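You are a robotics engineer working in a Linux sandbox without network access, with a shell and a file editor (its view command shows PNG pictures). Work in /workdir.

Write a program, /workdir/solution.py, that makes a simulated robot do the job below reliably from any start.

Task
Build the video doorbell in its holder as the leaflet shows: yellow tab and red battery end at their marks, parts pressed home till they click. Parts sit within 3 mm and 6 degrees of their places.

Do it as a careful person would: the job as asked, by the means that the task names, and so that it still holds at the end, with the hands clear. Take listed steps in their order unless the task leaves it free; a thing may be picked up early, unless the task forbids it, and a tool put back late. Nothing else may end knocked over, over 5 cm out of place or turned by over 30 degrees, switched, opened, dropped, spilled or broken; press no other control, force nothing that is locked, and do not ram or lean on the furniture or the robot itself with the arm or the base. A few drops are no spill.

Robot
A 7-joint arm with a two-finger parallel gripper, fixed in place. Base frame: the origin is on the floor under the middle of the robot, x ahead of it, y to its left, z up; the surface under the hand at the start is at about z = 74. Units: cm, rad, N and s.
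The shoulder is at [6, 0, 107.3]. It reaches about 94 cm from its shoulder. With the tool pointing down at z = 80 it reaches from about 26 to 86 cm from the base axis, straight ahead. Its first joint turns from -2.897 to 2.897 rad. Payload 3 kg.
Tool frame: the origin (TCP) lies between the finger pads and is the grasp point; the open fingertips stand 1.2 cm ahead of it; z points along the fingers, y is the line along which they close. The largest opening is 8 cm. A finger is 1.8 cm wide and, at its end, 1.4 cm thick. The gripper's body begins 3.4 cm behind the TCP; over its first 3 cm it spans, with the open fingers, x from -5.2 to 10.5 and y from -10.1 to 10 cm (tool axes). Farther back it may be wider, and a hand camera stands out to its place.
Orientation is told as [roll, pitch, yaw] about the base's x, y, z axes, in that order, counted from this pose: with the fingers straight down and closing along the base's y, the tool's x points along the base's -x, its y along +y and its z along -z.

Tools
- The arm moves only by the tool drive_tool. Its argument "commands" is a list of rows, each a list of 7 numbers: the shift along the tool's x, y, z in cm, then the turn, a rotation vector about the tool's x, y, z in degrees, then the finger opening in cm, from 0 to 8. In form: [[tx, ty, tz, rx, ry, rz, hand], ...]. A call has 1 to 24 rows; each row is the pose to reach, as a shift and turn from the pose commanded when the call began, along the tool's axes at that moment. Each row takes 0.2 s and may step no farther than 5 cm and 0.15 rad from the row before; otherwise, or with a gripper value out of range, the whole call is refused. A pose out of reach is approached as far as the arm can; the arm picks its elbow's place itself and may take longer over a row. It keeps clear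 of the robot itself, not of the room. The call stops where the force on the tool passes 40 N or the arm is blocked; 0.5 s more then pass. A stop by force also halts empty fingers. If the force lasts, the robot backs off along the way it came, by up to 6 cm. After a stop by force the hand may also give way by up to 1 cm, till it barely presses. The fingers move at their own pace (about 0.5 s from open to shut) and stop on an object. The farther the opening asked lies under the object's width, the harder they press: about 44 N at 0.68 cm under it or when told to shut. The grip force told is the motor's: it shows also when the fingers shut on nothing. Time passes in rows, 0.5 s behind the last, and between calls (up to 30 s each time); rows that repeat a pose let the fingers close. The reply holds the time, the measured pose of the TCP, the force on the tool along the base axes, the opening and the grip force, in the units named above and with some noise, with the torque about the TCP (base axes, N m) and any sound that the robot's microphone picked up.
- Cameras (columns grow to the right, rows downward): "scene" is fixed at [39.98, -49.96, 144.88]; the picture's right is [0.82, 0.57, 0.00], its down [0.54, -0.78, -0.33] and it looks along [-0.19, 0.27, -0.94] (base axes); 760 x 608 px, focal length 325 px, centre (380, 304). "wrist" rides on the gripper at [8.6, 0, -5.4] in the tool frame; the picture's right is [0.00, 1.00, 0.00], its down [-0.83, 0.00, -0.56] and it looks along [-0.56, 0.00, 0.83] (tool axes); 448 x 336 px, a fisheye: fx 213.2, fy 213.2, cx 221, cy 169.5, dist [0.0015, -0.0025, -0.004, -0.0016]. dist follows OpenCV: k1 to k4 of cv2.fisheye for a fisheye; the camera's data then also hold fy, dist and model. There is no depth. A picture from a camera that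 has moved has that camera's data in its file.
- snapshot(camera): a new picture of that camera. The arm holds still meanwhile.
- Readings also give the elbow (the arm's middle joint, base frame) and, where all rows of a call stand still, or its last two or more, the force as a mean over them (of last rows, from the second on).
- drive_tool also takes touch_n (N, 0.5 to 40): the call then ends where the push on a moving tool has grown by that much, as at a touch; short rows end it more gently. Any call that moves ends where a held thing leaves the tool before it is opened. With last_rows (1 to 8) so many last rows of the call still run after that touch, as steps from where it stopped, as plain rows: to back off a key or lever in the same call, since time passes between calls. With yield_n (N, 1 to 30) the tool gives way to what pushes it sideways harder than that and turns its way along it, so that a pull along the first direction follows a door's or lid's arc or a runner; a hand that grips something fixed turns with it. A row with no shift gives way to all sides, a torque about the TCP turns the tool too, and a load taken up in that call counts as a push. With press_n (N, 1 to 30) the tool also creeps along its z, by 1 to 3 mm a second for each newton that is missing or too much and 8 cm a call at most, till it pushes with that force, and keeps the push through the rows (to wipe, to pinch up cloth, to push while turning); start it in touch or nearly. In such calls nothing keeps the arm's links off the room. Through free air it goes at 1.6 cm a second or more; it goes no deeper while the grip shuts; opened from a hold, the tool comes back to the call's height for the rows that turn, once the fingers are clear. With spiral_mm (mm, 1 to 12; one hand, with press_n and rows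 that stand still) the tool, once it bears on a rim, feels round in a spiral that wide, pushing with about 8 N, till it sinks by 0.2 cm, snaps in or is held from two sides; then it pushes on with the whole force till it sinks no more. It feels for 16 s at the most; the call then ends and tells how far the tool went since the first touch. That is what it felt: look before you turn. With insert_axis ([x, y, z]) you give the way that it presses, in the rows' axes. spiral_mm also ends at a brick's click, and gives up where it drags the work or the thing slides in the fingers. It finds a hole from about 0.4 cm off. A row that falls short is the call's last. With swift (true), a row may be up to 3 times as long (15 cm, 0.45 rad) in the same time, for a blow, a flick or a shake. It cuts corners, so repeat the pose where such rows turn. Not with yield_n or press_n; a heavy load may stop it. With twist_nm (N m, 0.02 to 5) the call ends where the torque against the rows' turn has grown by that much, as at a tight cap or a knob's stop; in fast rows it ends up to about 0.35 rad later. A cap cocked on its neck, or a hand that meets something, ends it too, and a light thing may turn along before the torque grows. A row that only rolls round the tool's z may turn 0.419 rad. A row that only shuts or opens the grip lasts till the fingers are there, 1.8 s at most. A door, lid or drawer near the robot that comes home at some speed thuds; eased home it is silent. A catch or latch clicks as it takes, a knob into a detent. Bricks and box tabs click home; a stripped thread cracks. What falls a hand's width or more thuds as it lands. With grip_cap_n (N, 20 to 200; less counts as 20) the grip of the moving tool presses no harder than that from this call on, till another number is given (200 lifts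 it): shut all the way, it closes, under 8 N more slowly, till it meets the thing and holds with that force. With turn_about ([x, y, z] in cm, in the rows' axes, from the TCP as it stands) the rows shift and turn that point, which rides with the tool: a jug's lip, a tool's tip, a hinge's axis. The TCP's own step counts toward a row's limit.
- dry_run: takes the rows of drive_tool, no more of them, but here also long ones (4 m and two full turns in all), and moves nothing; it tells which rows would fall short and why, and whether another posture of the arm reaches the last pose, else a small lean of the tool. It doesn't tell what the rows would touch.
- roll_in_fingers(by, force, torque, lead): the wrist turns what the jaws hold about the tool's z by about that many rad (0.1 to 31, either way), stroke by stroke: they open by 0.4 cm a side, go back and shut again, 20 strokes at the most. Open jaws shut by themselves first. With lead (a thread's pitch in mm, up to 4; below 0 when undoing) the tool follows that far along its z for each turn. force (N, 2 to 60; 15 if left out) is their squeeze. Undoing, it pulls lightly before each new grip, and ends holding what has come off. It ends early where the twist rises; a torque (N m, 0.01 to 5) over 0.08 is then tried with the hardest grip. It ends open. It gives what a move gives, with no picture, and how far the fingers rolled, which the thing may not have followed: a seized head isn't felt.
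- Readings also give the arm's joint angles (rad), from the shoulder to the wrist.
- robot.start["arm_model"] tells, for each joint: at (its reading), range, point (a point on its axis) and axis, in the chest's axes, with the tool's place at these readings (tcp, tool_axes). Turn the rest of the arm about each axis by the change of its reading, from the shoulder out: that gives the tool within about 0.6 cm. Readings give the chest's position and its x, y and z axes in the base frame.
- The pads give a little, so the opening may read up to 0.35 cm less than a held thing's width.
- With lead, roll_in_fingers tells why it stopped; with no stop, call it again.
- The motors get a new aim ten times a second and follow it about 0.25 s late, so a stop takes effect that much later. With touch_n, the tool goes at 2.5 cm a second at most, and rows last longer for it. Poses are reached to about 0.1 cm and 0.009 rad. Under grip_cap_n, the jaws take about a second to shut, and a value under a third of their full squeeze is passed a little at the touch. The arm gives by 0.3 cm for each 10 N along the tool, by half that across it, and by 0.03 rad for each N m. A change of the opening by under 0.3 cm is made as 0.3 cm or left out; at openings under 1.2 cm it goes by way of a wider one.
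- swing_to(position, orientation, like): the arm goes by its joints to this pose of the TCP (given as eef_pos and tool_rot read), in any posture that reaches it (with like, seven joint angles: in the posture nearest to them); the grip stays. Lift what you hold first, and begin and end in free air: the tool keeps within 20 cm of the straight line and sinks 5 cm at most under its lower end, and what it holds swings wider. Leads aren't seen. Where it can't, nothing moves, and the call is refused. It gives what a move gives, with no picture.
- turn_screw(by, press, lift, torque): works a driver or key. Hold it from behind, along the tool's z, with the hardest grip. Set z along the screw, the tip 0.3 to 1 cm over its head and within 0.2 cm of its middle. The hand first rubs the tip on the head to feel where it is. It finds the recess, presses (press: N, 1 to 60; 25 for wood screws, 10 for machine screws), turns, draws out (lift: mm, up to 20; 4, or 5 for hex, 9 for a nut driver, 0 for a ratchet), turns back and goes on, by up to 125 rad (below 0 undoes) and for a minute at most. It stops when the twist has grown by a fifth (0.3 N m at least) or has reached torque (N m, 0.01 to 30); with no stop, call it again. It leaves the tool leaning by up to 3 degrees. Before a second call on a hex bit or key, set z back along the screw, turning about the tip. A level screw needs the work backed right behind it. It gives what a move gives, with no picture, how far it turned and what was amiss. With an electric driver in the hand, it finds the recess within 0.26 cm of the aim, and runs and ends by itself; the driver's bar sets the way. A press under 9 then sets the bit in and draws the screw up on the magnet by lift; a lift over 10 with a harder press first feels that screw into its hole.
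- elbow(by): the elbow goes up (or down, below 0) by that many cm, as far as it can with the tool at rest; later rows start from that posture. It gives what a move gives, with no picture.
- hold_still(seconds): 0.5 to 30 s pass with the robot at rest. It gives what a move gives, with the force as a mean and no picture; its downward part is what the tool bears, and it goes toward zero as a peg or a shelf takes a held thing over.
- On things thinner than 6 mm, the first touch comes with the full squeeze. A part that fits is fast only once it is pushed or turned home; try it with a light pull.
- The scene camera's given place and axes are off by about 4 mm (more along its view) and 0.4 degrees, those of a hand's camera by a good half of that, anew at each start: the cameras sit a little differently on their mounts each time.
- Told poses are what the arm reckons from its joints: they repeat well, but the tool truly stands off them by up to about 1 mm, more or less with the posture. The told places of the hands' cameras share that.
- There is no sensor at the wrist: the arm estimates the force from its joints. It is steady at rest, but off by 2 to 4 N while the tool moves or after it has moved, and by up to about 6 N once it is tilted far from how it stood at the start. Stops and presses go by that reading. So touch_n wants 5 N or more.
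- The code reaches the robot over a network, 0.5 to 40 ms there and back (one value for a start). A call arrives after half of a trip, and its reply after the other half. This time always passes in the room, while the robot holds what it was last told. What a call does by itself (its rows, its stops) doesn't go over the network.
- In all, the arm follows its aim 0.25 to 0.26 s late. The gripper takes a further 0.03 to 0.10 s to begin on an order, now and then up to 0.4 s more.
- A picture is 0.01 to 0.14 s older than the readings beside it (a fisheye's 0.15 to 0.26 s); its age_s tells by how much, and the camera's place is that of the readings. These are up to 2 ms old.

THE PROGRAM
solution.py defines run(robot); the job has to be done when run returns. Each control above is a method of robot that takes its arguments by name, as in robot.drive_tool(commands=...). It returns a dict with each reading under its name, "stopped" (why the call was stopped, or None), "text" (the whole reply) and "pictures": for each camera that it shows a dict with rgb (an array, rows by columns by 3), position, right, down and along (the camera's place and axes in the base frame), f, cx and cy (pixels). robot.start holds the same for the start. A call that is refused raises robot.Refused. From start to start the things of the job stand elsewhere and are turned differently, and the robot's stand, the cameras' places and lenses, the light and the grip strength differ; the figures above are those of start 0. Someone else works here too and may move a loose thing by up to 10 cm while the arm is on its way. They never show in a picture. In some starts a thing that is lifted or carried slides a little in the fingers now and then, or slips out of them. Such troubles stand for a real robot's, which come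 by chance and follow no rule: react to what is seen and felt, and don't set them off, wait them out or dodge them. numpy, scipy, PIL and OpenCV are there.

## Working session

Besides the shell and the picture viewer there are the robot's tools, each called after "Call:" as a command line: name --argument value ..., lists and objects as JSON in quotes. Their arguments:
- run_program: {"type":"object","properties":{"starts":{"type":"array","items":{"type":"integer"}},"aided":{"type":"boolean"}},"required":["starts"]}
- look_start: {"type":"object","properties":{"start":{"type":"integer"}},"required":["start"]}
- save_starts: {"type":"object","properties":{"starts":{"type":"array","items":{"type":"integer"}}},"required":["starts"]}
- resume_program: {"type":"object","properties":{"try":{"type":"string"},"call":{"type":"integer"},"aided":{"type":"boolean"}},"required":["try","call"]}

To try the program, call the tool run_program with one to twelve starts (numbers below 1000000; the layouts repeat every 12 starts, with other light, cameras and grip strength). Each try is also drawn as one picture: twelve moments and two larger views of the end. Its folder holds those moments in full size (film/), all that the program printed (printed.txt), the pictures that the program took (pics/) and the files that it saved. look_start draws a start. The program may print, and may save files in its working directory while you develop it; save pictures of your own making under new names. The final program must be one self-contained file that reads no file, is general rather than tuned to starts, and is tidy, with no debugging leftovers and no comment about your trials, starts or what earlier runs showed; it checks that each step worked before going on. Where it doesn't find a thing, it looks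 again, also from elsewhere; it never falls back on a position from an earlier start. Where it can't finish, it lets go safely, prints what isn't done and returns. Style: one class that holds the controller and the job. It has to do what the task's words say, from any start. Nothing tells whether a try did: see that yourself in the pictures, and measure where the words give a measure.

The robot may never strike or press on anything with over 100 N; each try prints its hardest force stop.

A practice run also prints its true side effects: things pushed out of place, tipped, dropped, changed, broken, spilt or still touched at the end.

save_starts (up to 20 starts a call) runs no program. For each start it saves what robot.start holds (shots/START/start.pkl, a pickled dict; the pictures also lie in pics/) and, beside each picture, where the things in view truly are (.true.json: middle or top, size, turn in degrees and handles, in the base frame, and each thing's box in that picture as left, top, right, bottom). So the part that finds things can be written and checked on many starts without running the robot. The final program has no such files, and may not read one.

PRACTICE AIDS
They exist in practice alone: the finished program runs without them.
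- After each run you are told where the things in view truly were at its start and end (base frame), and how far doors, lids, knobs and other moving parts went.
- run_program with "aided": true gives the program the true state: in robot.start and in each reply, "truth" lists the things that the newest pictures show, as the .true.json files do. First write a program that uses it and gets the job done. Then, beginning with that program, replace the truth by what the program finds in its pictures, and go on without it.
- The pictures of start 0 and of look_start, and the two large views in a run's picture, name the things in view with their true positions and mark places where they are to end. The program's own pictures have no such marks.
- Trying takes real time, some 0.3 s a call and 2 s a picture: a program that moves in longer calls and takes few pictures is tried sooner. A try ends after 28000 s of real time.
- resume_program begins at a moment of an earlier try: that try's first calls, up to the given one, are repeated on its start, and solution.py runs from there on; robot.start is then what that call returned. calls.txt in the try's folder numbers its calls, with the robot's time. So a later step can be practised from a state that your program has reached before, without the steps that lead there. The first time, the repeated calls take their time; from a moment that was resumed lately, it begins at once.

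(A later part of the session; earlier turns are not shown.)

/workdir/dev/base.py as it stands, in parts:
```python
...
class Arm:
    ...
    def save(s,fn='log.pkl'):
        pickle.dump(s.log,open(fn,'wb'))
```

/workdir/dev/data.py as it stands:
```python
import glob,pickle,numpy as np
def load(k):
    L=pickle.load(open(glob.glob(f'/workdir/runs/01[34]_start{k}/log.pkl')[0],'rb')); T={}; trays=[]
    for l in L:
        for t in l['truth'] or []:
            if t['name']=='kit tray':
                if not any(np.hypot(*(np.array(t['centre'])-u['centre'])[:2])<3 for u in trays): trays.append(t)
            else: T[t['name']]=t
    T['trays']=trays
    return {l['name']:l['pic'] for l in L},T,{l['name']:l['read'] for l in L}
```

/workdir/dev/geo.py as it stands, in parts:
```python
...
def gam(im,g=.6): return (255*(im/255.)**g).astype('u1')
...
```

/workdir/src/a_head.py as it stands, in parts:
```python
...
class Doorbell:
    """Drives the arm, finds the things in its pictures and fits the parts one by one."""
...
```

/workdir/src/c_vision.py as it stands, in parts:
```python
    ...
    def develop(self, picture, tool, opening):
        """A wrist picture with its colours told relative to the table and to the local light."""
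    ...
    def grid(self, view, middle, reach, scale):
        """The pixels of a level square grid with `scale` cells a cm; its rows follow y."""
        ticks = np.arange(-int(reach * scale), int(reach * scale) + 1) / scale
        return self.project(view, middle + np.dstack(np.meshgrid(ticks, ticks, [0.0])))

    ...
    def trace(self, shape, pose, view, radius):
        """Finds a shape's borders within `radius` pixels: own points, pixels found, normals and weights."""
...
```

```bash
cd /workdir; cut -c1-200 runs/015_start1/trace.txt
```

```text
 37  40.5 holder 60.80 -1.96 74.00 |-0.0 -0.1 -90.3 [err -0.0 0.0 -0.4 y-0 true tilt 0] mount 0.03 0.28 -0.32 |-0.1 0.1 0.1 trays 2 missing []
 37  40.5 == board
 41  53.6  inspect [61.1 21.8] score 1.66 level True z 0.83 tilt 0 [err -0.0 0.1 -0.0 y0 true tilt 0]
 52  70.6  pick direct True cost 0.0 lean 0 pitch 0 strain 0.0 room 0.46 [err -0.0 0.1 -0.0 y0 true tilt 0] o 3.58
 53  70.6  hold True 0.05 0.02 -0.00 |0.0 -0.2 0.0
 55  75.8  hold True -0.10 -0.07 -0.03 |0.0 -0.3 0.0
 60  81.8    at h 2.71 xy -0.05 -0.02 F -0
 61  83.8    call insert {'touch_n': 6} ['stopped in row 7: the force on the tool changed by as much as was asked; the commanded pos'] F [-3. -0.  0.] z 3.33 o 3.58 
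 61  83.8    at h 1.83 xy 0.01 0.03 F 0
 62  85.0    at h 1.83 xy 0.00 0.03 F -0
 62  85.0  insert True
 69  91.5  review True [true 0.0 0.0 z1.5 y0 t0] asm 0.00 0.00 0.00 |-0.0 0.0 0.0
 69  91.5 == module
 73  96.5  inspect [48.3 -0.7] score 1.54 level True z 0.01 tilt 0 [err 0.0 0.0 -0.0 y-1 true tilt 0]
 80 111.0  pick direct True cost 0.1 lean 0 pitch 0 strain 0.0 room 1.35 [err 0.0 0.0 -0.0 y-1 true tilt 0] o 1.31
 81 111.0  hold True 0.06 -0.08 0.05 |0.0 0.0 0.0
 84 118.4  hold True -0.09 -0.03 0.02 |0.0 -0.0 -0.0
 89 124.4    at h 2.71 xy 0.05 -0.01 F 1
 90 126.4    call insert {'touch_n': 6} ['stopped in row 8: the force on the tool changed by as much as was asked; the commanded pos'] F [-0.  1.  2.] z 4.31 o 1.31 
 90 126.4    at h 1.87 xy 0.01 -0.02 F 2
 91 129.3    call insert {'press_n': 28} ['snap'] F [-8.  0. 28.] z 4.05 o 1.31 
 92 130.4    at h 1.64 xy 0.01 0.05 F 4
 92 130.4  insert True
 99 137.0  review True [true -4.2 0.1 z1.7 y0 t0] asm 0.00 0.00 0.00 |-0.0 0.0 0.0
 99 137.0 == battery
103 143.1  inspect [42.2 27.6] score 1.76 level True z -0.04 tilt 0 [err 0.0 -0.0 -0.0 y-0 true tilt 0]
110 156.0  pick direct True cost 0.0 lean 0 pitch 0 strain 0.0 room 0.76 [err 0.0 0.0 -0.0 y-0 true tilt 0] o 3.1
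111 156.0  hold True -0.05 -0.03 0.02 |-0.0 -0.0 -0.0
113 159.3  hold True -0.04 0.05 0.03 |0.0 -0.0 0.0
118 165.3    at h 2.79 xy -0.04 0.01 F -0
119 167.0    call insert {'touch_n': 6} ['stopped in row 6: the force on the tool changed by as much as was asked; the commanded pos'] F [-1.  2.  0.] z 4.09 o 3.10 
119 167.0    at h 2.09 xy 0.04 -0.00 F 0
120 176.3    call insert {'press_n': 10, 'spiral_mm': 4} ['stopped in row 3: it sank and bears again, or is held from two sides; the commanded pose i'] F [-2.  0.  2.] z 3.83 o 3.10 
120 176.3    at h 1.83 xy -0.00 0.09 F 2
121 179.2    call insert {'press_n': 28} ['snap'] F [-11.   0.  29.] z 3.72 o 3.10 
122 180.3    at h 1.75 xy -0.02 0.09 F 1
122 180.3  insert True
129 186.7  review True [true -0.5 0.0 z1.7 y0 t0] asm 0.00 0.00 0.00 |-0.0 0.0 0.0
129 186.7 == speaker
133 190.8  inspect [59.7 31.2] score 1.51 level True z 0.77 tilt 0 [err -0.0 -0.0 -0.0 y-179 true tilt 0]
143 206.7  pick direct True cost 0.1 lean 0 pitch 0 strain 0.0 room 0.07 [err -0.0 0.0 -0.0 y-180 true tilt 0] o 2.19
144 206.7  hold True -0.02 0.02 -0.01 |0.0 -0.0 -0.0
146 210.1  hold True 0.00 0.00 0.01 |0.0 -0.0 -0.0
147 211.6    at h 2.95 xy -0.00 -0.00 F 2
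148 213.2    call insert {'touch_n': 6} ['stopped in row 5: the force on the tool changed by as much as was asked; the commanded pos'] F [-1.  1.  0.] z 4.32 o 2.19 
148 213.2    at h 2.19 xy -0.02 0.03 F 0
149 216.1    call insert {'press_n': 10, 'spiral_mm': 4} ['stopped in row 3: it sank and bears again, or is held from two sides; the commanded pose i'] F [-1.  1.  2.] z 3.77 o 2.19 
149 216.1    at h 1.64 xy -0.02 0.08 F 2
150 217.2    at h 1.64 xy -0.02 0.09 F 1
150 217.2  insert True
157 223.8  review True [true 1.8 -0.2 z1.7 y0 t0] asm 0.00 0.00 0.00 |-0.0 0.0 0.0
157 223.8 == button
161 228.3  inspect [39.5 -6.2] score 1.82 level True z 0.00 tilt 0 [err -0.0 -0.0 0.0 y0 true tilt 0]
172 245.0  pick direct True cost 0.0 lean 0 pitch 0 strain 0.0 room 0.82 [err -0.0 0.0 0.1 y0 true tilt 0] o 2.06
173 245.0  hold True 0.09 0.04 0.01 |0.0 -0.0 0.0
175 248.1  hold True 0.01 0.07 0.00 |0.0 -0.0 0.0
176 249.5    at h 3.42 xy -0.03 0.01 F 2
177 251.5    call insert {'touch_n': 6} ['stopped in row 8: the force on the tool changed by as much as was asked; the commanded pos'] F [-1.  1.  3.] z 4.49 o 2.06 
177 251.5    at h 2.44 xy 0.01 0.01 F 3
178 254.4    call insert {'press_n': 28} ['snap'] F [-8.  1. 27.] z 4.39 o 2.06 
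179 255.6    at h 2.36 xy 0.01 0.05 F 7
179 255.6  insert True
186 262.4  review True [true 4.2 0.1 z2.4 y-93 t0] asm 0.00 0.00 0.00 |-0.0 0.0 0.0
186 262.4 == light ring
190 267.6  inspect [ 75.8 -21.6] score 1.35 level True z -0.08 tilt 0 [err -0.0 0.1 -0.1 y0 true tilt 0]
197 279.4  pick direct True cost 0.0 lean 0 pitch 0 strain 0.0 room 1.11 [err -0.0 0.1 -0.1 y0 true tilt 0] o 2.78
198 279.4  hold True 0.18 0.07 0.03 |-0.0 0.0 0.0
200 282.4  hold True -0.01 -0.03 0.03 |0.0 0.0 -0.0
205 288.0    at h 4.86 xy 0.03 -0.03 F 0
206 290.0    call insert {'touch_n': 6} ['stopped in row 7: the force on the tool changed by as much as was asked; the commanded pos'] F [-1. -0.  1.] z 6.29 o 2.78 
206 290.0    at h 3.94 xy 0.01 0.06 F 1
207 297.4    call insert {'press_n': 10, 'spiral_mm': 4} ['stopped in row 3: it sank and bears again, or is held from two sides; the commanded pose i'] F [-3.  0.  2.] z 3.94 o 2.78 
207 297.4    at h 1.59 xy -0.22 0.14 F 2
208 298.5    at h 1.60 xy -0.22 0.15 F 1
208 298.5  insert True
215 305.1  review True [true 4.2 0.2 z1.7 y159 t0] asm 0.00 0.00 0.00 |-0.0 0.0 0.0
215 305.1 == seal
219 310.6  inspect [ 57.7 -30.7] score 1.63 level True z 0.84 tilt 0 [err 0.0 0.0 0.1 y0 true tilt 0]
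230 327.6  pick direct True cost 0.0 lean 0 pitch 0 strain 0.0 room 1.22 [err 0.0 0.0 0.0 y0 true tilt 0] o 0.35
231 327.6  hold True 0.06 0.14 0.00 |-0.0 0.0 -0.0
233 330.9  hold True 0.07 -0.07 -0.00 |-0.0 -0.0 -0.0
238 336.7    at h 4.13 xy 0.01 0.02 F 2
239 339.4    call insert {'touch_n': 6} ['stopped in row 11: the force on the tool changed by as much as was asked; the commanded po'] F [-1.  2.  2.] z 4.97 o 0.35 
239 339.4    at h 2.71 xy -0.01 -0.01 F 2
240 340.5    at h 2.71 xy -0.01 -0.01 F 2
240 340.5  insert True
246 346.0  review True [true -4.2 0.0 z2.1 y-140 t0] asm 0.00 0.00 0.00 |-0.0 0.0 0.0
246 346.0 == cover
250 351.5  inspect [ 64.4 -25.3] score 2.03 level True z 0.83 tilt 0 [err -0.0 0.0 0.0 y-0 true tilt 0]
257 364.5  pick direct True cost 0.2 lean 0 pitch 0 strain 0.0 room 1.20 [err -0.0 0.0 0.1 y-0 true tilt 0] o 4.93
258 364.5  hold True 0.00 -0.07 -0.01 |0.1 0.2 0.2
260 367.1  hold True 0.02 -0.01 -0.01 |-0.0 0.4 0.1
261 368.2    at h 4.90 xy 0.00 -0.00 F -0
262 372.4    call insert {'touch_n': 6} ['stopped in row 18: the force on the tool changed by as much as was asked; the commanded po'] F [-1.  2.  3.] z 4.15 o 4.93 
262 372.4    at h 1.87 xy -0.03 0.01 F 3
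263 375.4    call insert {'press_n': 28} ['snap'] F [-11.   1.  28.] z 4.02 o 4.93 
264 376.4    at h 1.74 xy -0.01 -0.03 F 3
264 376.4  insert True
271 383.0  review True [true 0.0 0.0 z1.7 y0 t0] asm 0.00 0.00 0.00 |-0.0 0.0 0.0
271 383.0 == bezel
275 387.5  inspect [63. 15.] score 1.72 level True z 0.78 tilt 0 [err 0.0 0.0 0.0 y0 true tilt 0]
286 404.0  pick direct True cost 0.0 lean 0 pitch 0 strain 0.0 room 0.68 [err 0.0 0.0 0.0 y0 true tilt 0] o 3.3
287 404.0  hold True 0.11 0.09 0.00 |0.0 0.0 0.0
289 406.4  hold True -0.01 0.03 -0.00 |0.0 0.0 0.0
294 412.0    at h 4.77 xy 0.05 0.02 F 0
295 414.1    call insert {'touch_n': 6} ['stopped in row 8: the force on the tool changed by as much as was asked; the commanded pos'] F [-2.  2.  2.] z 5.67 o 3.30 
295 414.1    at h 3.94 xy 0.00 -0.01 F 2
296 417.0    call insert {'press_n': 28} ['snap'] F [-12.   1.  27.] z 5.43 o 3.26 
297 418.1    at h 3.73 xy -0.00 -0.01 F 5
297 418.1  insert True
303 423.6  review True [true -4.2 0.0 z3.9 y34 t0] asm 0.00 0.00 0.00 |-0.0 0.0 0.0
304 425.1 end 198 s real 35 cpu
```

View /workdir/runs/015_start1/film.png

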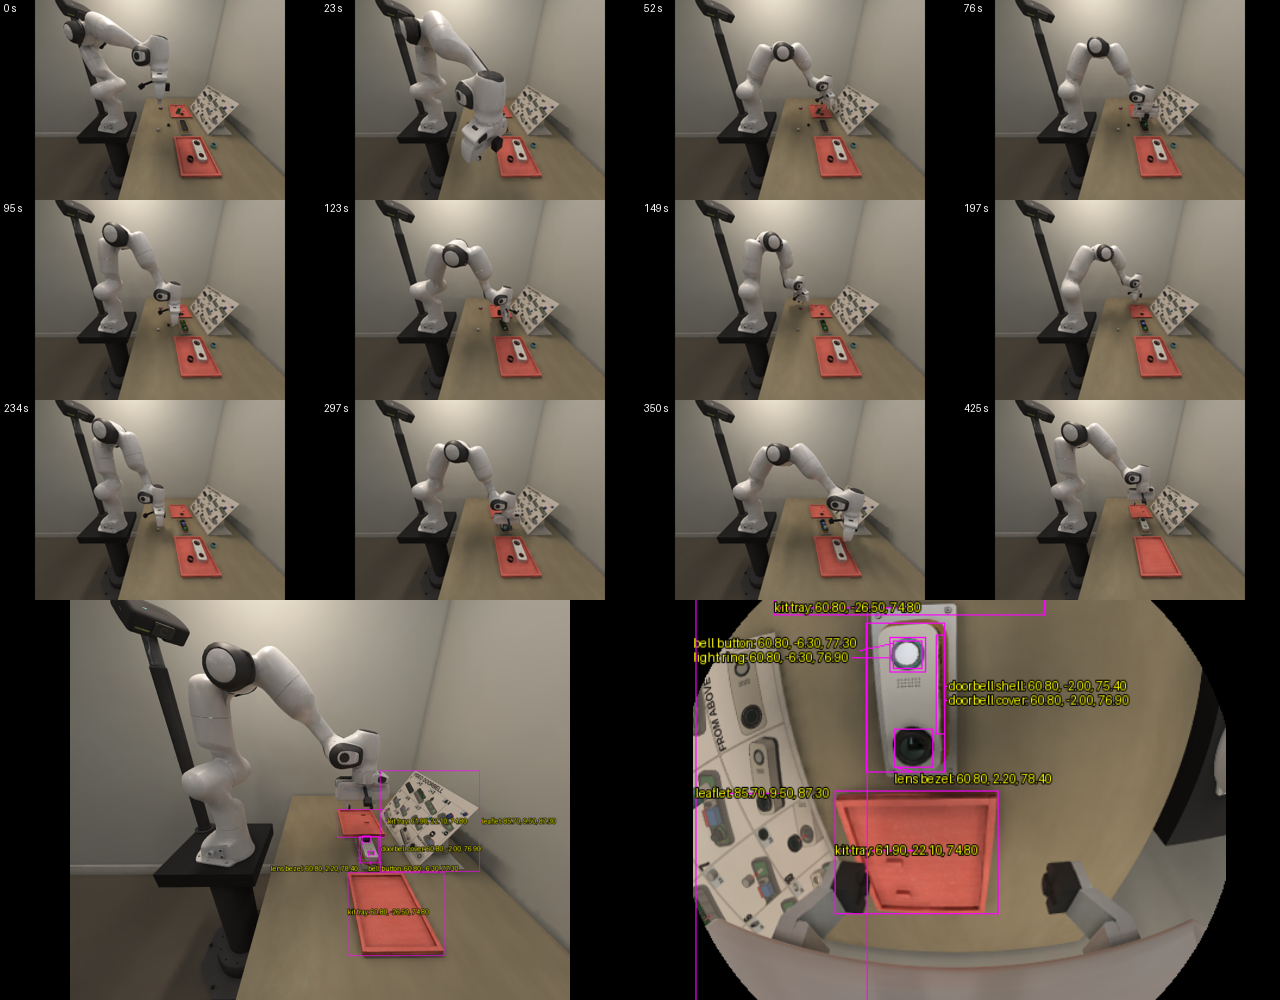

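Call:
run_program --starts '[24,25,26,27,28,29,30,31,32,33,34,35]' --aided true

```text
start 24: the program ran to its end; ended at 613 s after 418 calls; force stops 0; side effects: none; picture: runs/016_start24/film.png
truly, at the start (base frame, cm): doorbell board middle [67.6, -28.6, 76.4], turned 134.0 degrees; speaker middle [55.1, -41.5, 75.6], turned -153.0 degrees; light ring middle [9.6, -70.4, 76.0], turned -91.0 degrees; lens seal middle [35.7, -39.2, 74.8], turned 79.0 degrees; doorbell module middle [26.6, -37.8, 75.0], turned 155.0 degrees; battery middle [27.2, -30.5, 74.8], turned 112.0 degrees; bell button middle [33.2, -57.6, 75.3], turned -71.0 degrees; doorbell cover middle [17.6, -63.1, 76.0], turned -137.0 degrees; lens bezel middle [68.3, -39.5, 74.5], turned -95.0 degrees; kit tray middle [14.2, -61.5, 74.8], turned -134.0 degrees
truly, at the end (base frame, cm): light ring middle [35.0, -51.0, 76.9], turned 39.0 degrees; lens seal middle [40.9, -45.0, 76.9], turned 147.0 degrees; doorbell module middle [41.0, -45.1, 76.7], turned -136.0 degrees; bell button middle [35.0, -51.0, 77.3], turned 94.0 degrees; doorbell cover middle [38.0, -48.0, 76.9], turned -135.0 degrees; lens bezel middle [68.1, -48.5, 74.5], turned -97.0 degrees; kit tray middle [55.4, -30.6, 74.8], turned -135.0 degrees; leaflet middle [55.0, -69.4, 87.3], turned -125.0 degrees; doorbell shell middle [38.0, -48.0, 75.4], turned -135.0 degrees
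Setback: the fingers did not close on the bezel as planned.
Setback: there is no room to take the bezel.
Setback: there is no room to take the bezel.
Setback: there is no room to take the bezel.
Setback: there is no room to take the bezel.
Setback: there is no room to take the bezel.
Setback: there is no room to take the bezel.
Setback: there is no room to take the bezel.
Stopped: the bezel would not go in. Not fitted: bezel.

start 25: the program ran to its end; ended at 524 s after 365 calls; force stops 0; side effects: none; picture: runs/016_start25/film.png
truly, at the start (base frame, cm): doorbell board middle [61.0, 21.8, 75.5], turned 67.0 degrees; speaker middle [59.7, 31.2, 75.6], turned -26.0 degrees; light ring middle [75.7, -21.5, 75.2], turned -11.0 degrees; lens seal middle [57.7, -30.6, 75.6], turned 38.0 degrees; doorbell module middle [48.3, -0.7, 75.0], turned 48.0 degrees; battery middle [42.2, 27.5, 74.8], turned -134.0 degrees; bell button middle [39.5, -6.3, 74.9], turned 95.0 degrees; doorbell cover middle [64.4, -25.3, 76.0], turned -93.0 degrees; lens bezel middle [63.0, 14.9, 75.3], turned -104.0 degrees; doorbell shell middle [60.8, -2.0, 75.4], turned -90.0 degrees; kit tray middle [60.8, -26.5, 74.8], turned -90.0 degrees; kit tray middle [62.0, 22.3, 74.8], turned -89.0 degrees
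truly, at the end (base frame, cm): light ring middle [60.9, -6.3, 76.9], turned 70.0 degrees; bell button middle [60.9, -6.3, 77.3], turned 176.0 degrees; doorbell cover middle [60.8, -2.0, 76.9], turned -90.0 degrees; lens bezel middle [60.8, 2.2, 78.4], turned -58.0 degrees; doorbell shell middle [60.8, -2.0, 75.4], turned -90.0 degrees; kit tray middle [61.9, 22.2, 74.8], turned -90.0 degrees; leaflet middle [85.7, 9.5, 87.3], turned -88.0 degrees; kit tray middle [60.8, -26.5, 74.8], turned -90.0 degrees
The doorbell is built.

start 26: the program ran to its end; ended at 122 s after 86 calls; force stops 0; side effects: none; picture: runs/016_start26/film.png
truly, at the start (base frame, cm): doorbell board middle [60.7, 27.6, 74.7], turned 6.0 degrees; speaker middle [76.4, -3.0, 74.8], turned -131.0 degrees; light ring middle [68.4, -25.0, 75.2], turned 160.0 degrees; lens seal middle [75.5, -8.2, 74.8], turned -121.0 degrees; doorbell module middle [77.7, -20.0, 75.0], turned -106.0 degrees; battery middle [51.8, 10.4, 74.8], turned -19.0 degrees; bell button middle [57.8, -41.7, 75.7], turned 152.0 degrees; doorbell cover middle [54.1, -12.7, 75.2], turned 113.0 degrees; lens bezel middle [38.6, 9.7, 74.5], turned -150.0 degrees; kit tray middle [52.5, -36.1, 74.8], turned -98.0 degrees; doorbell shell middle [65.8, -12.0, 75.4], turned -90.0 degrees
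truly, at the end (base frame, cm): doorbell board middle [60.7, 27.6, 74.7], turned 6.0 degrees; speaker middle [76.4, -3.0, 74.8], turned -131.0 degrees; light ring middle [68.4, -25.0, 75.2], turned 160.0 degrees; lens seal middle [75.5, -8.2, 74.8], turned -121.0 degrees; doorbell module middle [77.7, -20.0, 75.0], turned -106.0 degrees; battery middle [51.8, 10.4, 74.8], turned -19.0 degrees; bell button middle [57.8, -41.7, 75.7], turned 152.0 degrees; doorbell cover middle [54.1, -12.7, 75.2], turned 113.0 degrees; lens bezel middle [38.6, 9.7, 74.5], turned -150.0 degrees; kit tray middle [65.8, 12.5, 74.8], turned -90.0 degrees; doorbell shell middle [65.8, -12.0, 75.4], turned -90.0 degrees; leaflet middle [91.8, -8.3, 87.3], turned -90.0 degrees
Setback: there is no room to take the board.
Setback: there is no room to take the board.
Setback: there is no room to take the board.
Setback: there is no room to take the board.
Setback: there is no room to take the board.
Setback: there is no room to take the board.
Setback: there is no room to take the board.
Setback: there is no room to take the board.
Stopped: the board would not go in. Not fitted: board, module, battery, speaker, button, light ring, seal, cover, bezel.

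start 27: the program ran to its end; ended at 553 s after 397 calls; force stops 0; side effects: none; picture: runs/016_start27/film.png
truly, at the start (base frame, cm): doorbell board middle [19.9, 70.0, 76.0], turned -141.0 degrees; speaker middle [38.7, 76.5, 74.8], turned 131.0 degrees; light ring middle [68.2, 20.6, 76.0], turned -154.0 degrees; lens seal middle [43.3, 35.9, 74.8], turned 38.0 degrees; doorbell module middle [37.2, 41.5, 75.0], turned 138.0 degrees; battery middle [55.9, 60.8, 74.8], turned -66.0 degrees; bell button middle [34.0, 44.7, 74.9], turned -133.0 degrees; doorbell cover middle [68.5, 32.5, 76.0], turned -68.0 degrees; lens bezel middle [17.3, 40.0, 74.5], turned -162.0 degrees; doorbell shell middle [44.4, 48.6, 75.4], turned -45.0 degrees; kit tray middle [65.8, 29.9, 74.8], turned -65.0 degrees
truly, at the end (base frame, cm): light ring middle [47.4, 45.6, 76.9], turned -60.0 degrees; bell button middle [47.4, 45.6, 77.3], turned -76.0 degrees; doorbell cover middle [44.4, 48.6, 76.9], turned -45.0 degrees; lens bezel middle [41.5, 51.6, 78.4], turned -125.0 degrees; doorbell shell middle [44.4, 48.6, 75.4], turned -45.0 degrees; kit tray middle [27.1, 66.0, 74.8], turned -45.0 degrees; leaflet middle [69.9, 65.9, 87.3], turned -46.0 degrees; kit tray middle [65.8, 29.9, 74.8], turned -65.0 degrees
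Setback: the module slipped out of the fingers.
Setback: the battery slipped out of the fingers.
The doorbell is built.

start 28: the program ran to its end; ended at 235 s after 166 calls; force stops 0; side effects: none; picture: runs/016_start28/film.png
truly, at the start (base frame, cm): doorbell board middle [72.8, 50.5, 76.4], turned 174.0 degrees; speaker middle [62.2, 18.7, 74.8], turned -48.0 degrees; light ring middle [84.7, -17.1, 75.2], turned -129.0 degrees; lens seal middle [47.7, -20.3, 74.8], turned -66.0 degrees; doorbell module middle [82.8, 13.4, 75.0], turned 44.0 degrees; battery middle [65.0, 34.9, 75.6], turned -96.0 degrees; bell button middle [79.6, 18.0, 74.9], turned 9.0 degrees; doorbell cover middle [74.2, -11.8, 76.0], turned -93.0 degrees; lens bezel middle [60.3, 23.6, 74.5], turned 168.0 degrees; doorbell shell middle [70.8, 13.0, 75.4], turned -90.0 degrees; kit tray middle [70.5, -13.0, 74.8], turned -90.0 degrees
truly, at the end (base frame, cm): doorbell board middle [73.3, 49.7, 76.4], turned 175.0 degrees; speaker middle [62.2, 18.7, 74.8], turned -48.0 degrees; light ring middle [84.7, -17.1, 75.2], turned -129.0 degrees; lens seal middle [47.7, -20.3, 74.8], turned -66.0 degrees; doorbell module middle [82.8, 13.4, 75.0], turned 44.0 degrees; battery middle [65.0, 34.8, 75.6], turned -96.0 degrees; bell button middle [79.6, 18.0, 74.9], turned 9.0 degrees; doorbell cover middle [74.2, -11.8, 76.0], turned -93.0 degrees; lens bezel middle [60.3, 23.6, 74.5], turned 168.0 degrees; kit tray middle [64.6, 40.4, 74.8], turned -89.0 degrees; doorbell shell middle [70.8, 13.0, 75.4], turned -90.0 degrees
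Setback: the fingers did not close on the board as planned.
Setback: the fingers did not close on the board as planned.
Setback: the fingers did not close on the board as planned.
Setback: the fingers did not close on the board as planned.
Setback: the fingers did not close on the board as planned.
Setback: the fingers did not close on the board as planned.
Setback: the fingers did not close on the board as planned.
Setback: the fingers did not close on the board as planned.
Stopped: the board would not go in. Not fitted: board, module, battery, speaker, button, light ring, seal, cover, bezel.

start 29: the program ran to its end; ended at 453 s after 327 calls; force stops 0; side effects: none; picture: runs/016_start29/film.png
truly, at the start (base frame, cm): doorbell board middle [68.5, 9.5, 76.4], turned -96.0 degrees; speaker middle [45.7, 25.9, 74.8], turned 47.0 degrees; light ring middle [36.0, -31.0, 75.2], turned 8.0 degrees; lens seal middle [42.8, -26.4, 74.8], turned 163.0 degrees; doorbell module middle [48.3, -10.1, 75.0], turned 129.0 degrees; battery middle [59.7, 30.6, 75.6], turned 6.0 degrees; bell button middle [46.7, -4.2, 74.9], turned -20.0 degrees; doorbell cover middle [65.4, -31.8, 76.0], turned -95.0 degrees; lens bezel middle [60.0, 21.6, 75.3], turned 5.0 degrees
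truly, at the end (base frame, cm): light ring middle [60.8, -11.3, 76.9], turned 143.0 degrees; bell button middle [60.8, -11.3, 77.3], turned 52.0 degrees; doorbell cover middle [60.8, -7.0, 76.9], turned -90.0 degrees; lens bezel middle [60.8, -2.8, 78.4], turned 50.0 degrees; doorbell shell middle [60.8, -7.0, 75.4], turned -90.0 degrees; leaflet middle [85.6, -1.1, 87.3], turned -86.0 degrees; kit tray middle [62.0, 20.9, 74.8], turned -94.0 degrees; kit tray middle [61.8, -32.9, 74.8], turned -92.0 degrees
Setback: the fingers did not close on the light ring as planned.
The doorbell is built.

start 30: the program ran to its end; ended at 483 s after 341 calls; force stops 0; side effects: none; picture: runs/016_start30/film.png
truly, at the start (base frame, cm): doorbell board middle [49.6, 53.0, 75.2], turned -13.0 degrees; speaker middle [22.1, 47.5, 74.8], turned 33.0 degrees; light ring middle [64.8, 3.6, 75.2], turned 142.0 degrees; lens seal middle [61.3, 49.0, 74.8], turned -149.0 degrees; doorbell module middle [34.3, 63.2, 75.8], turned 162.0 degrees; battery middle [21.0, 70.1, 75.6], turned 67.0 degrees; bell button middle [74.4, 25.5, 75.7], turned 150.0 degrees; doorbell cover middle [63.7, 23.0, 76.0], turned 120.0 degrees; lens bezel middle [40.7, 35.7, 74.5], turned 140.0 degrees; doorbell shell middle [47.9, 45.1, 75.4], turned -45.0 degrees; kit tray middle [63.6, 27.5, 74.8], turned -48.0 degrees
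truly, at the end (base frame, cm): light ring middle [51.0, 42.2, 76.9], turned -108.0 degrees; bell button middle [51.0, 42.2, 77.3], turned -68.0 degrees; doorbell cover middle [48.0, 45.2, 76.9], turned -45.0 degrees; lens bezel middle [45.0, 48.1, 78.4], turned -160.0 degrees; doorbell shell middle [48.0, 45.2, 75.4], turned -45.0 degrees; leaflet middle [62.3, 68.4, 87.3], turned -48.0 degrees; kit tray middle [27.4, 66.2, 74.8], turned -43.0 degrees; kit tray middle [63.7, 27.6, 74.8], turned -47.0 degrees
The doorbell is built.

start 31: the program ran to its end; ended at 471 s after 339 calls; force stops 0; side effects: none; picture: runs/016_start31/film.png
truly, at the start (base frame, cm): doorbell board middle [21.8, 48.4, 76.4], turned 81.0 degrees; speaker middle [49.7, 57.4, 74.8], turned 119.0 degrees; light ring middle [76.5, 20.6, 76.0], turned 90.0 degrees; lens seal middle [36.5, 34.5, 74.8], turned -52.0 degrees; doorbell module middle [53.6, 51.1, 75.0], turned 57.0 degrees; battery middle [11.3, 65.4, 74.8], turned 116.0 degrees; bell button middle [40.8, 39.7, 74.9], turned -153.0 degrees; doorbell cover middle [61.3, 18.6, 76.0], turned 156.0 degrees; lens bezel middle [41.3, 66.3, 74.5], turned 179.0 degrees; kit tray middle [67.0, 22.7, 74.8], turned -15.0 degrees; doorbell shell middle [47.9, 45.1, 75.4], turned -45.0 degrees
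truly, at the end (base frame, cm): light ring middle [51.0, 42.2, 76.9], turned -170.0 degrees; bell button middle [51.0, 42.1, 77.3], turned -96.0 degrees; doorbell cover middle [48.0, 45.1, 76.9], turned -45.0 degrees; lens bezel middle [45.0, 48.0, 78.5], turned -63.0 degrees; doorbell shell middle [48.0, 45.1, 75.4], turned -45.0 degrees; kit tray middle [27.6, 56.8, 74.8], turned -49.0 degrees; leaflet middle [64.4, 68.5, 87.3], turned -44.0 degrees; kit tray middle [67.0, 22.7, 74.8], turned -15.0 degrees
The doorbell is built.

start 32: the program ran to its end; ended at 511 s after 359 calls; force stops 0; side effects: none; picture: runs/016_start32/film.png
truly, at the start (base frame, cm): doorbell board middle [59.4, 23.9, 76.0], turned -9.0 degrees; speaker middle [49.5, 12.6, 74.8], turned 143.0 degrees; light ring middle [47.4, -3.9, 75.2], turned 117.0 degrees; lens seal middle [58.3, -45.3, 74.8], turned -140.0 degrees; doorbell module middle [68.9, 2.4, 75.0], turned 146.0 degrees; battery middle [66.9, 16.5, 75.6], turned -102.0 degrees; bell button middle [50.0, 1.3, 74.9], turned 150.0 degrees; doorbell cover middle [58.4, -25.3, 76.0], turned 154.0 degrees; lens bezel middle [48.7, 7.2, 74.5], turned -21.0 degrees; kit tray middle [59.9, -25.4, 74.8], turned -90.0 degrees; doorbell shell middle [60.8, -2.0, 75.4], turned -90.0 degrees
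truly, at the end (base frame, cm): light ring middle [60.7, -6.3, 76.9], turned -173.0 degrees; bell button middle [60.8, -6.3, 77.3], turned -142.0 degrees; doorbell cover middle [60.8, -2.0, 76.9], turned -90.0 degrees; lens bezel middle [60.8, 2.2, 78.4], turned 43.0 degrees; doorbell shell middle [60.8, -2.0, 75.4], turned -90.0 degrees; kit tray middle [64.2, 25.8, 74.8], turned -93.0 degrees; leaflet middle [86.3, -11.0, 87.3], turned -86.0 degrees; kit tray middle [59.9, -25.4, 74.8], turned -90.0 degrees
The doorbell is built.

start 33: the program ran to its end; ended at 447 s after 334 calls; force stops 0; side effects: none; picture: runs/016_start33/film.png
truly, at the start (base frame, cm): doorbell board middle [54.9, 21.2, 76.4], turned -142.0 degrees; speaker middle [66.9, 34.5, 75.6], turned 118.0 degrees; light ring middle [82.7, -19.3, 75.2], turned -83.0 degrees; lens seal middle [51.0, -6.7, 74.8], turned 133.0 degrees; doorbell module middle [49.8, 11.8, 75.0], turned -129.0 degrees; battery middle [63.3, 40.2, 75.6], turned -43.0 degrees; bell button middle [59.5, -7.3, 75.3], turned -70.0 degrees; doorbell cover middle [54.6, -25.2, 76.0], turned -38.0 degrees; lens bezel middle [72.0, 8.6, 74.5], turned -177.0 degrees; kit tray middle [63.1, 30.9, 74.8], turned -104.0 degrees
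truly, at the end (base frame, cm): light ring middle [60.9, -1.3, 76.9], turned -9.0 degrees; bell button middle [60.9, -1.3, 77.3], turned -70.0 degrees; doorbell cover middle [60.8, 3.0, 76.9], turned -90.0 degrees; lens bezel middle [60.8, 7.2, 78.4], turned -111.0 degrees; doorbell shell middle [60.8, 3.0, 75.4], turned -90.0 degrees; kit tray middle [62.9, 30.7, 74.8], turned -103.0 degrees; leaflet middle [88.4, 13.7, 87.3], turned -91.0 degrees; kit tray middle [57.2, -24.3, 74.8], turned -71.0 degrees
The doorbell is built.

start 34: the program ran to its end; ended at 305 s after 198 calls; force stops 0; side effects: none; picture: runs/016_start34/film.png
truly, at the start (base frame, cm): doorbell board middle [18.4, 55.1, 75.6], turned 160.0 degrees; speaker middle [39.2, 51.1, 74.8], turned 170.0 degrees; light ring middle [37.8, 41.7, 75.2], turned -76.0 degrees; lens seal middle [46.8, 31.9, 74.8], turned -21.0 degrees; doorbell module middle [51.8, 61.2, 75.0], turned 158.0 degrees; battery middle [24.7, 82.9, 74.8], turned 83.0 degrees; bell button middle [55.0, 47.0, 74.9], turned -171.0 degrees; doorbell cover middle [69.9, 32.9, 76.0], turned -48.0 degrees; lens bezel middle [31.3, 52.8, 75.3], turned -8.0 degrees; doorbell shell middle [47.9, 45.1, 75.4], turned -45.0 degrees; kit tray middle [30.6, 62.4, 74.8], turned -45.0 degrees
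truly, at the end (base frame, cm): doorbell board middle [48.0, 45.0, 76.2], turned -45.0 degrees; speaker middle [39.2, 51.1, 74.8], turned 170.0 degrees; light ring middle [37.8, 41.7, 75.2], turned -76.0 degrees; lens seal middle [46.8, 31.9, 74.8], turned -21.0 degrees; doorbell module middle [45.0, 48.0, 76.7], turned -44.0 degrees; battery middle [47.6, 45.5, 76.6], turned -45.0 degrees; bell button middle [55.0, 47.0, 74.9], turned -171.0 degrees; doorbell cover middle [69.9, 32.9, 76.0], turned -48.0 degrees; lens bezel middle [31.3, 52.8, 75.3], turned -8.0 degrees; doorbell shell middle [47.9, 45.1, 75.4], turned -45.0 degrees; kit tray middle [30.6, 62.4, 74.8], turned -45.0 degrees; leaflet middle [72.8, 59.6, 87.3], turned -47.0 degrees; kit tray middle [68.2, 29.5, 74.8], turned -45.0 degrees
Setback: there is no room to take the speaker.
Setback: there is no room to take the speaker.
Setback: there is no room to take the speaker.
Setback: there is no room to take the speaker.
Setback: there is no room to take the speaker.
Setback: there is no room to take the speaker.
Setback: there is no room to take the speaker.
Setback: there is no room to take the speaker.
Stopped: the speaker would not go in. Not fitted: speaker, button, light ring, seal, cover, bezel.

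start 35: the program ran to its end; ended at 587 s after 389 calls; force stops 0; side effects: none; picture: runs/016_start35/film.png
truly, at the start (base frame, cm): doorbell board middle [46.2, 33.8, 74.7], turned 129.0 degrees; speaker middle [62.9, 47.4, 74.8], turned 158.0 degrees; light ring middle [75.6, 27.0, 75.2], turned -69.0 degrees; lens seal middle [64.6, 41.4, 74.8], turned -33.0 degrees; doorbell module middle [55.3, 52.1, 75.0], turned -166.0 degrees; battery middle [33.7, 50.3, 75.6], turned -55.0 degrees; bell button middle [56.1, 28.1, 74.9], turned -119.0 degrees; doorbell cover middle [70.4, 20.6, 76.0], turned 157.0 degrees; lens bezel middle [14.3, 49.6, 74.5], turned 59.0 degrees; kit tray middle [66.8, 19.3, 74.8], turned -43.0 degrees; doorbell shell middle [51.5, 41.6, 75.4], turned -45.0 degrees
truly, at the end (base frame, cm): light ring middle [54.5, 38.5, 76.9], turned 10.0 degrees; bell button middle [54.5, 38.6, 77.3], turned -118.0 degrees; doorbell cover middle [51.5, 41.6, 76.9], turned -45.0 degrees; lens bezel middle [48.6, 44.6, 78.4], turned 85.0 degrees; doorbell shell middle [51.5, 41.6, 75.4], turned -45.0 degrees; kit tray middle [34.1, 58.9, 74.8], turned -45.0 degrees; leaflet middle [72.7, 59.0, 87.3], turned -42.0 degrees; kit tray middle [66.8, 19.3, 74.8], turned -43.0 degrees
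Setback: the board slipped out of the fingers.
Setback: the fingers did not close on the seal as planned.
The doorbell is built.
```

```bash
cd /workdir; cat > dev/tr.sh <<'E'
#!/bin/bash
# tr.sh run_start part [maxlines]
awk -v p="== $2" 'index($0,p){f=1;print;next} /== /{f=0} f' /workdir/runs/$1/trace.txt | sed -e "s/stopped in row \([0-9]*\): /r\1 /" -e "s/the force on the tool changed[^']*/touch/" -e "s/; the commanded[^']*//" -e "s/  */ /g" | cut -c1-190 | head -${3:-40}
E
chmod +x dev/tr.sh; dev/tr.sh 016_start24 bezel 9; dev/tr.sh 016_start26 board 4; dev/tr.sh 016_start28 board 12; dev/tr.sh 016_start34 speaker 4; dev/tr.sh 016_start27 module 14;  dev/tr.sh 016_start27 battery 14; dev/tr.sh 016_start29 "light ring" 8; dev/tr.sh 016_start35 board 14; dev/tr.sh 016_start35 seal 8; grep -h end runs/016*/trace.txt | tr '\n' ';'
```

```text
352 508.7 == bezel
356 514.2 inspect [ 68.2 -39.5] score 1.67 level True z -0.04 tilt 0 [err -0.1 -0.1 -0.0 y0 true tilt 0]
366 529.6 pick direct True cost 0.0 lean 0 pitch 0 strain 0.0 room 0.51 [err -0.1 -0.0 0.1 y0 true tilt 0] o 0.0
366 529.6 !! pick the fingers did not close on the bezel as planned
377 543.7 inspect [ 68.2 -39.5] score 1.59 level True z -0.01 tilt 0 [err -0.1 0.0 0.0 y0 true tilt 0]
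377 543.7 pick o 7.99
377 543.7 !! pick there is no room to take the bezel
383 553.3 inspect [ 68. -48.5] score 1.63 level True z -0.02 tilt 0 [err -0.1 0.0 0.0 y0 true tilt 0]
383 553.3 pick o 7.99
 37 41.7 == board
 41 56.9 inspect [60.7 27.5] score 1.69 level True z 0.03 tilt 0 [err 0.1 -0.1 -0.0 y0 true tilt 0]
 41 56.9 pick o 8.0
 41 56.9 !! pick there is no room to take the board
 37 40.7 == board
 41 55.0 inspect [72.8 50.4] score 1.81 level True z 1.72 tilt 0 [err 0.1 -0.2 -0.0 y0 true tilt 0]
 48 68.0 pick direct False cost 6.0 lean 15 pitch 15 strain 0.0 room 0.45 [err 0.1 -0.1 -0.0 y0 true tilt 0] o 0.78
 48 68.0 !! pick the fingers did not close on the board as planned
 55 75.9 inspect [72.9 50.4] score 1.80 level True z 1.76 tilt 0 [err 0.0 -0.0 0.0 y1 true tilt 0]
 65 91.6 pick direct False cost 4.9 lean 7 pitch 8 strain 0.7 room 0.40 [err 0.0 -0.1 0.0 y0 true tilt 0] o 0.75
 65 91.6 !! pick the fingers did not close on the board as planned
 72 100.0 inspect [72.8 50.3] score 1.82 level True z 1.67 tilt 0 [err 0.1 -0.1 -0.1 y0 true tilt 0]
 78 112.4 pick direct False cost 6.0 lean 15 pitch 15 strain 0.0 room 0.45 [err 0.1 -0.1 -0.0 y0 true tilt 0] o 0.78
 78 112.4 !! pick the fingers did not close on the board as planned
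 85 120.8 inspect [72.9 50.1] score 1.76 level True z 1.77 tilt 0 [err 0.1 -0.1 0.0 y-0 true tilt 0]
 95 137.5 pick direct False cost 4.9 lean 7 pitch 7 strain 0.6 room 0.39 [err 0.1 -0.1 0.0 y-0 true tilt 0] o 0.75
149 229.3 == speaker
153 234.5 inspect [39.3 50.9] score 1.65 level True z -0.06 tilt 0 [err 0.2 -0.1 -0.0 y0 true tilt 0]
153 234.5 pick o 7.99
153 234.5 !! pick there is no room to take the speaker
 69 92.6 == module
 73 97.4 inspect [37.1 41.4] score 1.66 level True z -0.05 tilt 0 [err 0.1 -0.1 -0.1 y2 true tilt 0]
 84 116.5 pick direct True cost 0.0 lean 0 pitch 0 strain 0.0 room 1.02 [err 0.1 -0.1 -0.1 y3 true tilt 0] o 1.33
 85 116.5 hold True -0.12 -0.04 0.03 |0.0 -0.0 0.0
 86 117.5 call insert {} ['r3 the held thing left the tool'] F [-1. -1. -1.] z 7.99 o 0.00 
 86 117.5 !! insert the module slipped out of the fingers
 92 122.8 inspect [37.7 42.4] score 1.53 level True z -0.00 tilt 0 [err 0.2 -0.0 -0.0 y2 true tilt 0]
103 141.7 pick direct True cost 0.0 lean 0 pitch 0 strain 0.0 room 0.96 [err 0.2 -0.0 -0.0 y2 true tilt 0] o 1.33
104 141.7 hold True -0.13 -0.06 0.04 |0.0 -0.0 0.0
106 146.9 hold True 0.17 -0.02 0.02 |-0.0 0.0 -0.0
111 153.0 at h 2.69 xy -0.05 -0.02 F 1
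112 155.0 call insert {'touch_n': 6} ['r8 touch'] F [-0. 0. 3.] z 4.35 o 1.33 
112 155.0 at h 1.84 xy -0.04 -0.00 F 3
113 158.0 call insert {'press_n': 28} ['snap'] F [-3. -7. 28.] z 4.04 o 1.33 
121 166.2 == battery
125 173.2 inspect [56.3 60.7] score 1.85 level True z -0.02 tilt 0 [err 0.2 -0.1 0.0 y-0 true tilt 0]
132 186.5 pick direct False cost 3.8 lean 7 pitch 7 strain 0.0 room 0.63 [err 0.2 -0.1 -0.0 y-1 true tilt 0] o 2.86
132 186.5 put_down
135 193.7 call put_down {'touch_n': 5} ['r8 touch'] F [ 1. -0. 1.] z 1.95 o 2.86 
142 201.2 inspect [33.1 34.4] score 1.64 level True z -0.17 tilt 0 [err 0.1 -0.1 -0.1 y-1 true tilt 0]
149 215.8 pick direct True cost 0.1 lean 0 pitch 0 strain 0.0 room 0.78 [err 0.1 -0.1 0.0 y-1 true tilt 0] o 3.12
150 215.8 hold True -0.07 0.04 0.03 |0.0 -0.0 0.0
151 217.1 call insert {} ['r5 the held thing left the tool'] F [ 0. -1. -2.] z 7.30 o 0.00 
151 217.1 !! insert the battery slipped out of the fingers
161 230.8 inspect [40. 43.4] score 1.73 level True z -0.02 tilt 0 [err 0.1 -0.1 0.0 y-1 true tilt 0]
172 249.8 pick direct True cost 0.1 lean 0 pitch 0 strain 0.0 room 0.77 [err 0.1 -0.0 0.0 y-1 true tilt 0] o 3.12
173 249.8 hold True -0.05 -0.03 0.02 |0.0 -0.0 0.0
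175 251.6 hold True 0.00 0.02 -0.03 |0.0 -0.0 0.0
187 262.3 == light ring
191 268.2 inspect [ 36. -31.1] score 1.49 level True z -0.12 tilt 0 [err 0.0 -0.2 -0.1 y0 true tilt 0]
198 279.9 pick direct True cost 0.0 lean 0 pitch 0 strain 0.0 room 1.10 [err 0.0 -0.2 -0.1 y0 true tilt 0] o 0.0
198 279.9 !! pick the fingers did not close on the light ring as planned
209 291.7 inspect [ 36. -31.2] score 1.45 level True z -0.01 tilt 0 [err 0.0 -0.1 0.0 y0 true tilt 0]
220 308.1 pick direct True cost 0.0 lean 0 pitch 0 strain 0.0 room 1.17 [err 0.0 -0.1 -0.0 y0 true tilt 0] o 2.79
221 308.1 hold True 0.17 -0.06 0.02 |0.0 0.0 -0.0
223 312.3 hold True -0.16 0.08 0.02 |-0.0 0.0 -0.0
 37 41.1 == board
 42 57.0 inspect [46.2 34. ] score 1.73 level True z 0.02 tilt 0 [err 0.0 0.1 -0.0 y-0 true tilt 0]
 53 75.7 pick direct True cost 0.1 lean 0 pitch 0 strain 0.0 room 0.25 [err 0.0 0.1 -0.0 y-0 true tilt 0] o 3.59
 54 75.7 hold True 0.01 -0.13 0.03 |-0.1 0.2 0.0
 55 76.7 call insert {} ['r3 the held thing left the tool'] F [-0. -2. 1.] z 6.86 o 0.00 
 55 76.7 !! insert the board slipped out of the fingers
 61 83.9 inspect [47. 34.2] score 1.80 level True z 0.03 tilt 0 [err 0.1 0.2 -0.0 y-0 true tilt 0]
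 72 101.9 pick direct True cost 0.1 lean 0 pitch 0 strain 0.0 room 0.27 [err 0.1 0.1 -0.0 y-0 true tilt 0] o 3.59
 73 101.9 hold True 0.01 -0.14 0.03 |0.2 0.0 -0.2
 75 107.5 hold True 0.09 0.09 0.05 |-0.0 1.4 0.8
 80 113.7 at h 2.70 xy -0.00 0.01 F 0
 81 115.4 call insert {'touch_n': 6} ['r6 touch'] F [ 2. -1. 0.] z 3.59 o 3.59 
 81 115.4 at h 2.21 xy 0.01 0.02 F 0
 82 124.1 call insert {'press_n': 10, 'spiral_mm': 4} ['r3 it sank and bears again, or is held from two sides'] F [ 0. -1. 2.] z 3.41 o 3.59 
282 442.0 == seal
286 447.2 inspect [64.7 41.5] score 1.76 level True z 0.16 tilt 0 [err -0.0 0.1 0.2 y0 true tilt 0]
296 462.4 pick direct True cost 0.0 lean 0 pitch 0 strain 0.0 room 1.19 [err -0.0 0.1 0.2 y0 true tilt 0] o 0.0
296 462.4 !! pick the fingers did not close on the seal as planned
307 474.6 inspect [64.6 41.5] score 1.75 level True z 0.12 tilt 0 [err 0.0 0.1 0.1 y0 true tilt 0]
318 491.4 pick direct True cost 0.0 lean 0 pitch 0 strain 0.0 room 1.12 [err 0.0 0.1 0.1 y0 true tilt 0] o 0.37
319 491.4 hold True 0.17 0.04 0.02 |-0.0 0.0 -0.0
321 494.6 hold True -0.03 -0.15 0.01 |-0.0 0.0 -0.0
418 613.3 end 372 s real 79 cpu;365 523.6 end 326 s real 43 cpu; 86 121.8 end 155 s real 35 cpu;397 553.2 end 334 s real 56 cpu;166 234.5 end 179 s real 30 cpu;327 452.7 end 297 s real 42 cpu;341 483.2 end 312 s real 40 cpu;339 470.9 end 303 s real 41 cpu;359 511.2 end 319 s real 43 cpu;334 446.8 end 297 s real 41 cpu;198 304.6 end 257 s real 57 cpu;389 587.5 end 347 s real 48 cpu;
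```

```bash
cd /workdir/dev; cat >> lib.py <<'E'
import json
from PIL import Image
class Run:
    def __init__(s,name):
        s.dir=f'/workdir/runs/{name}/'; s.shots,s.calls=pickle.load(open(s.dir+'log.pkl','rb')); s.by={x['n']:x for x in s.shots}
    def pic(s,n):
        f=s.dir+f'pics/{n:03d}_wrist'; p=json.load(open(f+'.json')); p['rgb']=np.array(Image.open(f+'.png').convert('RGB')); return p
    def state(s,n):
        x=s.by[n]; d=Doorbell(Record(start=dict(eef_pos=[50,0,90],tool_rot=[0,0,0],opening=x['opening'])))
        d.tool=x['tool']; d.cast=x['cast']; d.mount=x['mount']; d.poses=dict(x['poses']); d.trays=list(x['trays']); d.loose=list(x['loose']); d.assembly=x['assembly']; return d
    def view(s,d,n):
        x=s.by[n]; p=s.pic(n); v=d.develop(p,x['tool'],x['opening']); v.raw=p['rgb']; return v
    def pc(s,a,b):
        for n,tag,rows,o,r in s.calls:
            if a<=n<=b: print(n,tag,rows,o,'t',r['time'],np.round(np.array(r['eef_pos'])-[0,0,74],2),'F',np.round(r['force']),'o',r['opening'],'g',r['grasp_force'],(r['stopped'] or '')[:40],r.get('heard',''))
E
cat > q10.py <<'E'
from lib import *
R=Run('016_start24'); R.pc(358,372); print([x['n'] for x in R.shots if x['n']>350])
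print(open(R.dir+'calls.txt').read().splitlines()[364:368])
ims=[gam(R.pic(n)['rgb'],.8) for n in [x['n'] for x in R.shots if x['n']>350][:7]]
R=Run('016_start26'); ims.append(gam(R.pic(39)['rgb'],.8)); R=Run('016_start34'); ims.append(gam(R.pic(153)['rgb'],.8))
save('../v/a.png',grid(ims,3))
E
python q10.py
```

```text
359 pick 3 {} t 519.9 [ 68.16 -39.56   8.21] F [ 0. -2.  3.] o 4.39 g 0.0  
360 pick 4 {} t 521.2 [ 68.19 -39.53   3.92] F [-0.  0.  1.] o 4.39 g 0.0  
361 pick 7 {'touch_n': 7} t 523.1 [ 68.2  -39.5    1.71] F [ 0. -1.  2.] o 4.39 g 0.0  
362 pick 3 {} t 524.2 [ 68.12 -39.6    1.74] F [ 1. -0.  2.] o 4.39 g 0.0  
363 pick 3 {} t 525.3 [ 68.2  -39.51   1.73] F [-0. -1.  3.] o 4.39 g 0.0  
364 pick 3 {} t 526.4 [ 68.2  -39.51   1.73] F [-0. -1.  3.] o 4.39 g 0.1  
365 pick 3 {} t 527.5 [ 68.15 -39.6    1.73] F [ 0. -2.  2.] o 4.39 g 0.0  
366 pick 7 {'grip_cap_n': 45} t 529.6 [ 68.15 -39.59   1.73] F [ 0. -2.  2.] o 0.0 g 35.0  
367  3 {} t 530.9 [ 68.15 -39.59   1.73] F [ 0. -2.  2.] o 0.79 g 0.0  
368  4 {} t 532.2 [ 68.17 -39.57   4.16] F [ 2. -1.  0.] o 0.79 g 0.1  
369  4 {} t 533.5 [ 68.23 -39.53   6.66] F [ 0. -2. -0.] o 0.79 g 0.0  
370 inspect 11 {} t 536.3 [ 64.88 -44.58  11.5 ] F [1. 1. 1.] o 7.99 g 0.1  
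372 inspect 7 {} t 538.2 [ 73.14 -35.56  10.47] F [ 2. -2.  1.] o 7.99 g 0.1  
[352, 354, 356, 358, 371, 373, 375, 377, 381, 383, 387, 389, 391, 395, 397, 401, 403, 407, 409, 413, 415]
['365 527.5 s drive_tool', '366 529.6 s drive_tool', '367 530.9 s drive_tool', '368 532.2 s drive_tool']Traceback (most recent call last):
  File "/workdir/dev/q10.py", line 4, in <module>
    ims=[gam(R.pic(n)['rgb'],.8) for n in [x['n'] for x in R.shots if x['n']>350][:7]]
             ~~~~~^^^
  File "/workdir/dev/lib.py", line 80, in pic
    f=s.dir+f'pics/{n:03d}_wrist'; p=json.load(open(f+'.json')); p['rgb']=np.array(Image.open(f+'.png').convert('RGB')); return p
                                               ~~~~^^^^^^^^^^^
FileNotFoundError: [Errno 2] No such file or directory: '/workdir/runs/016_start24/pics/352_wrist.json'
```

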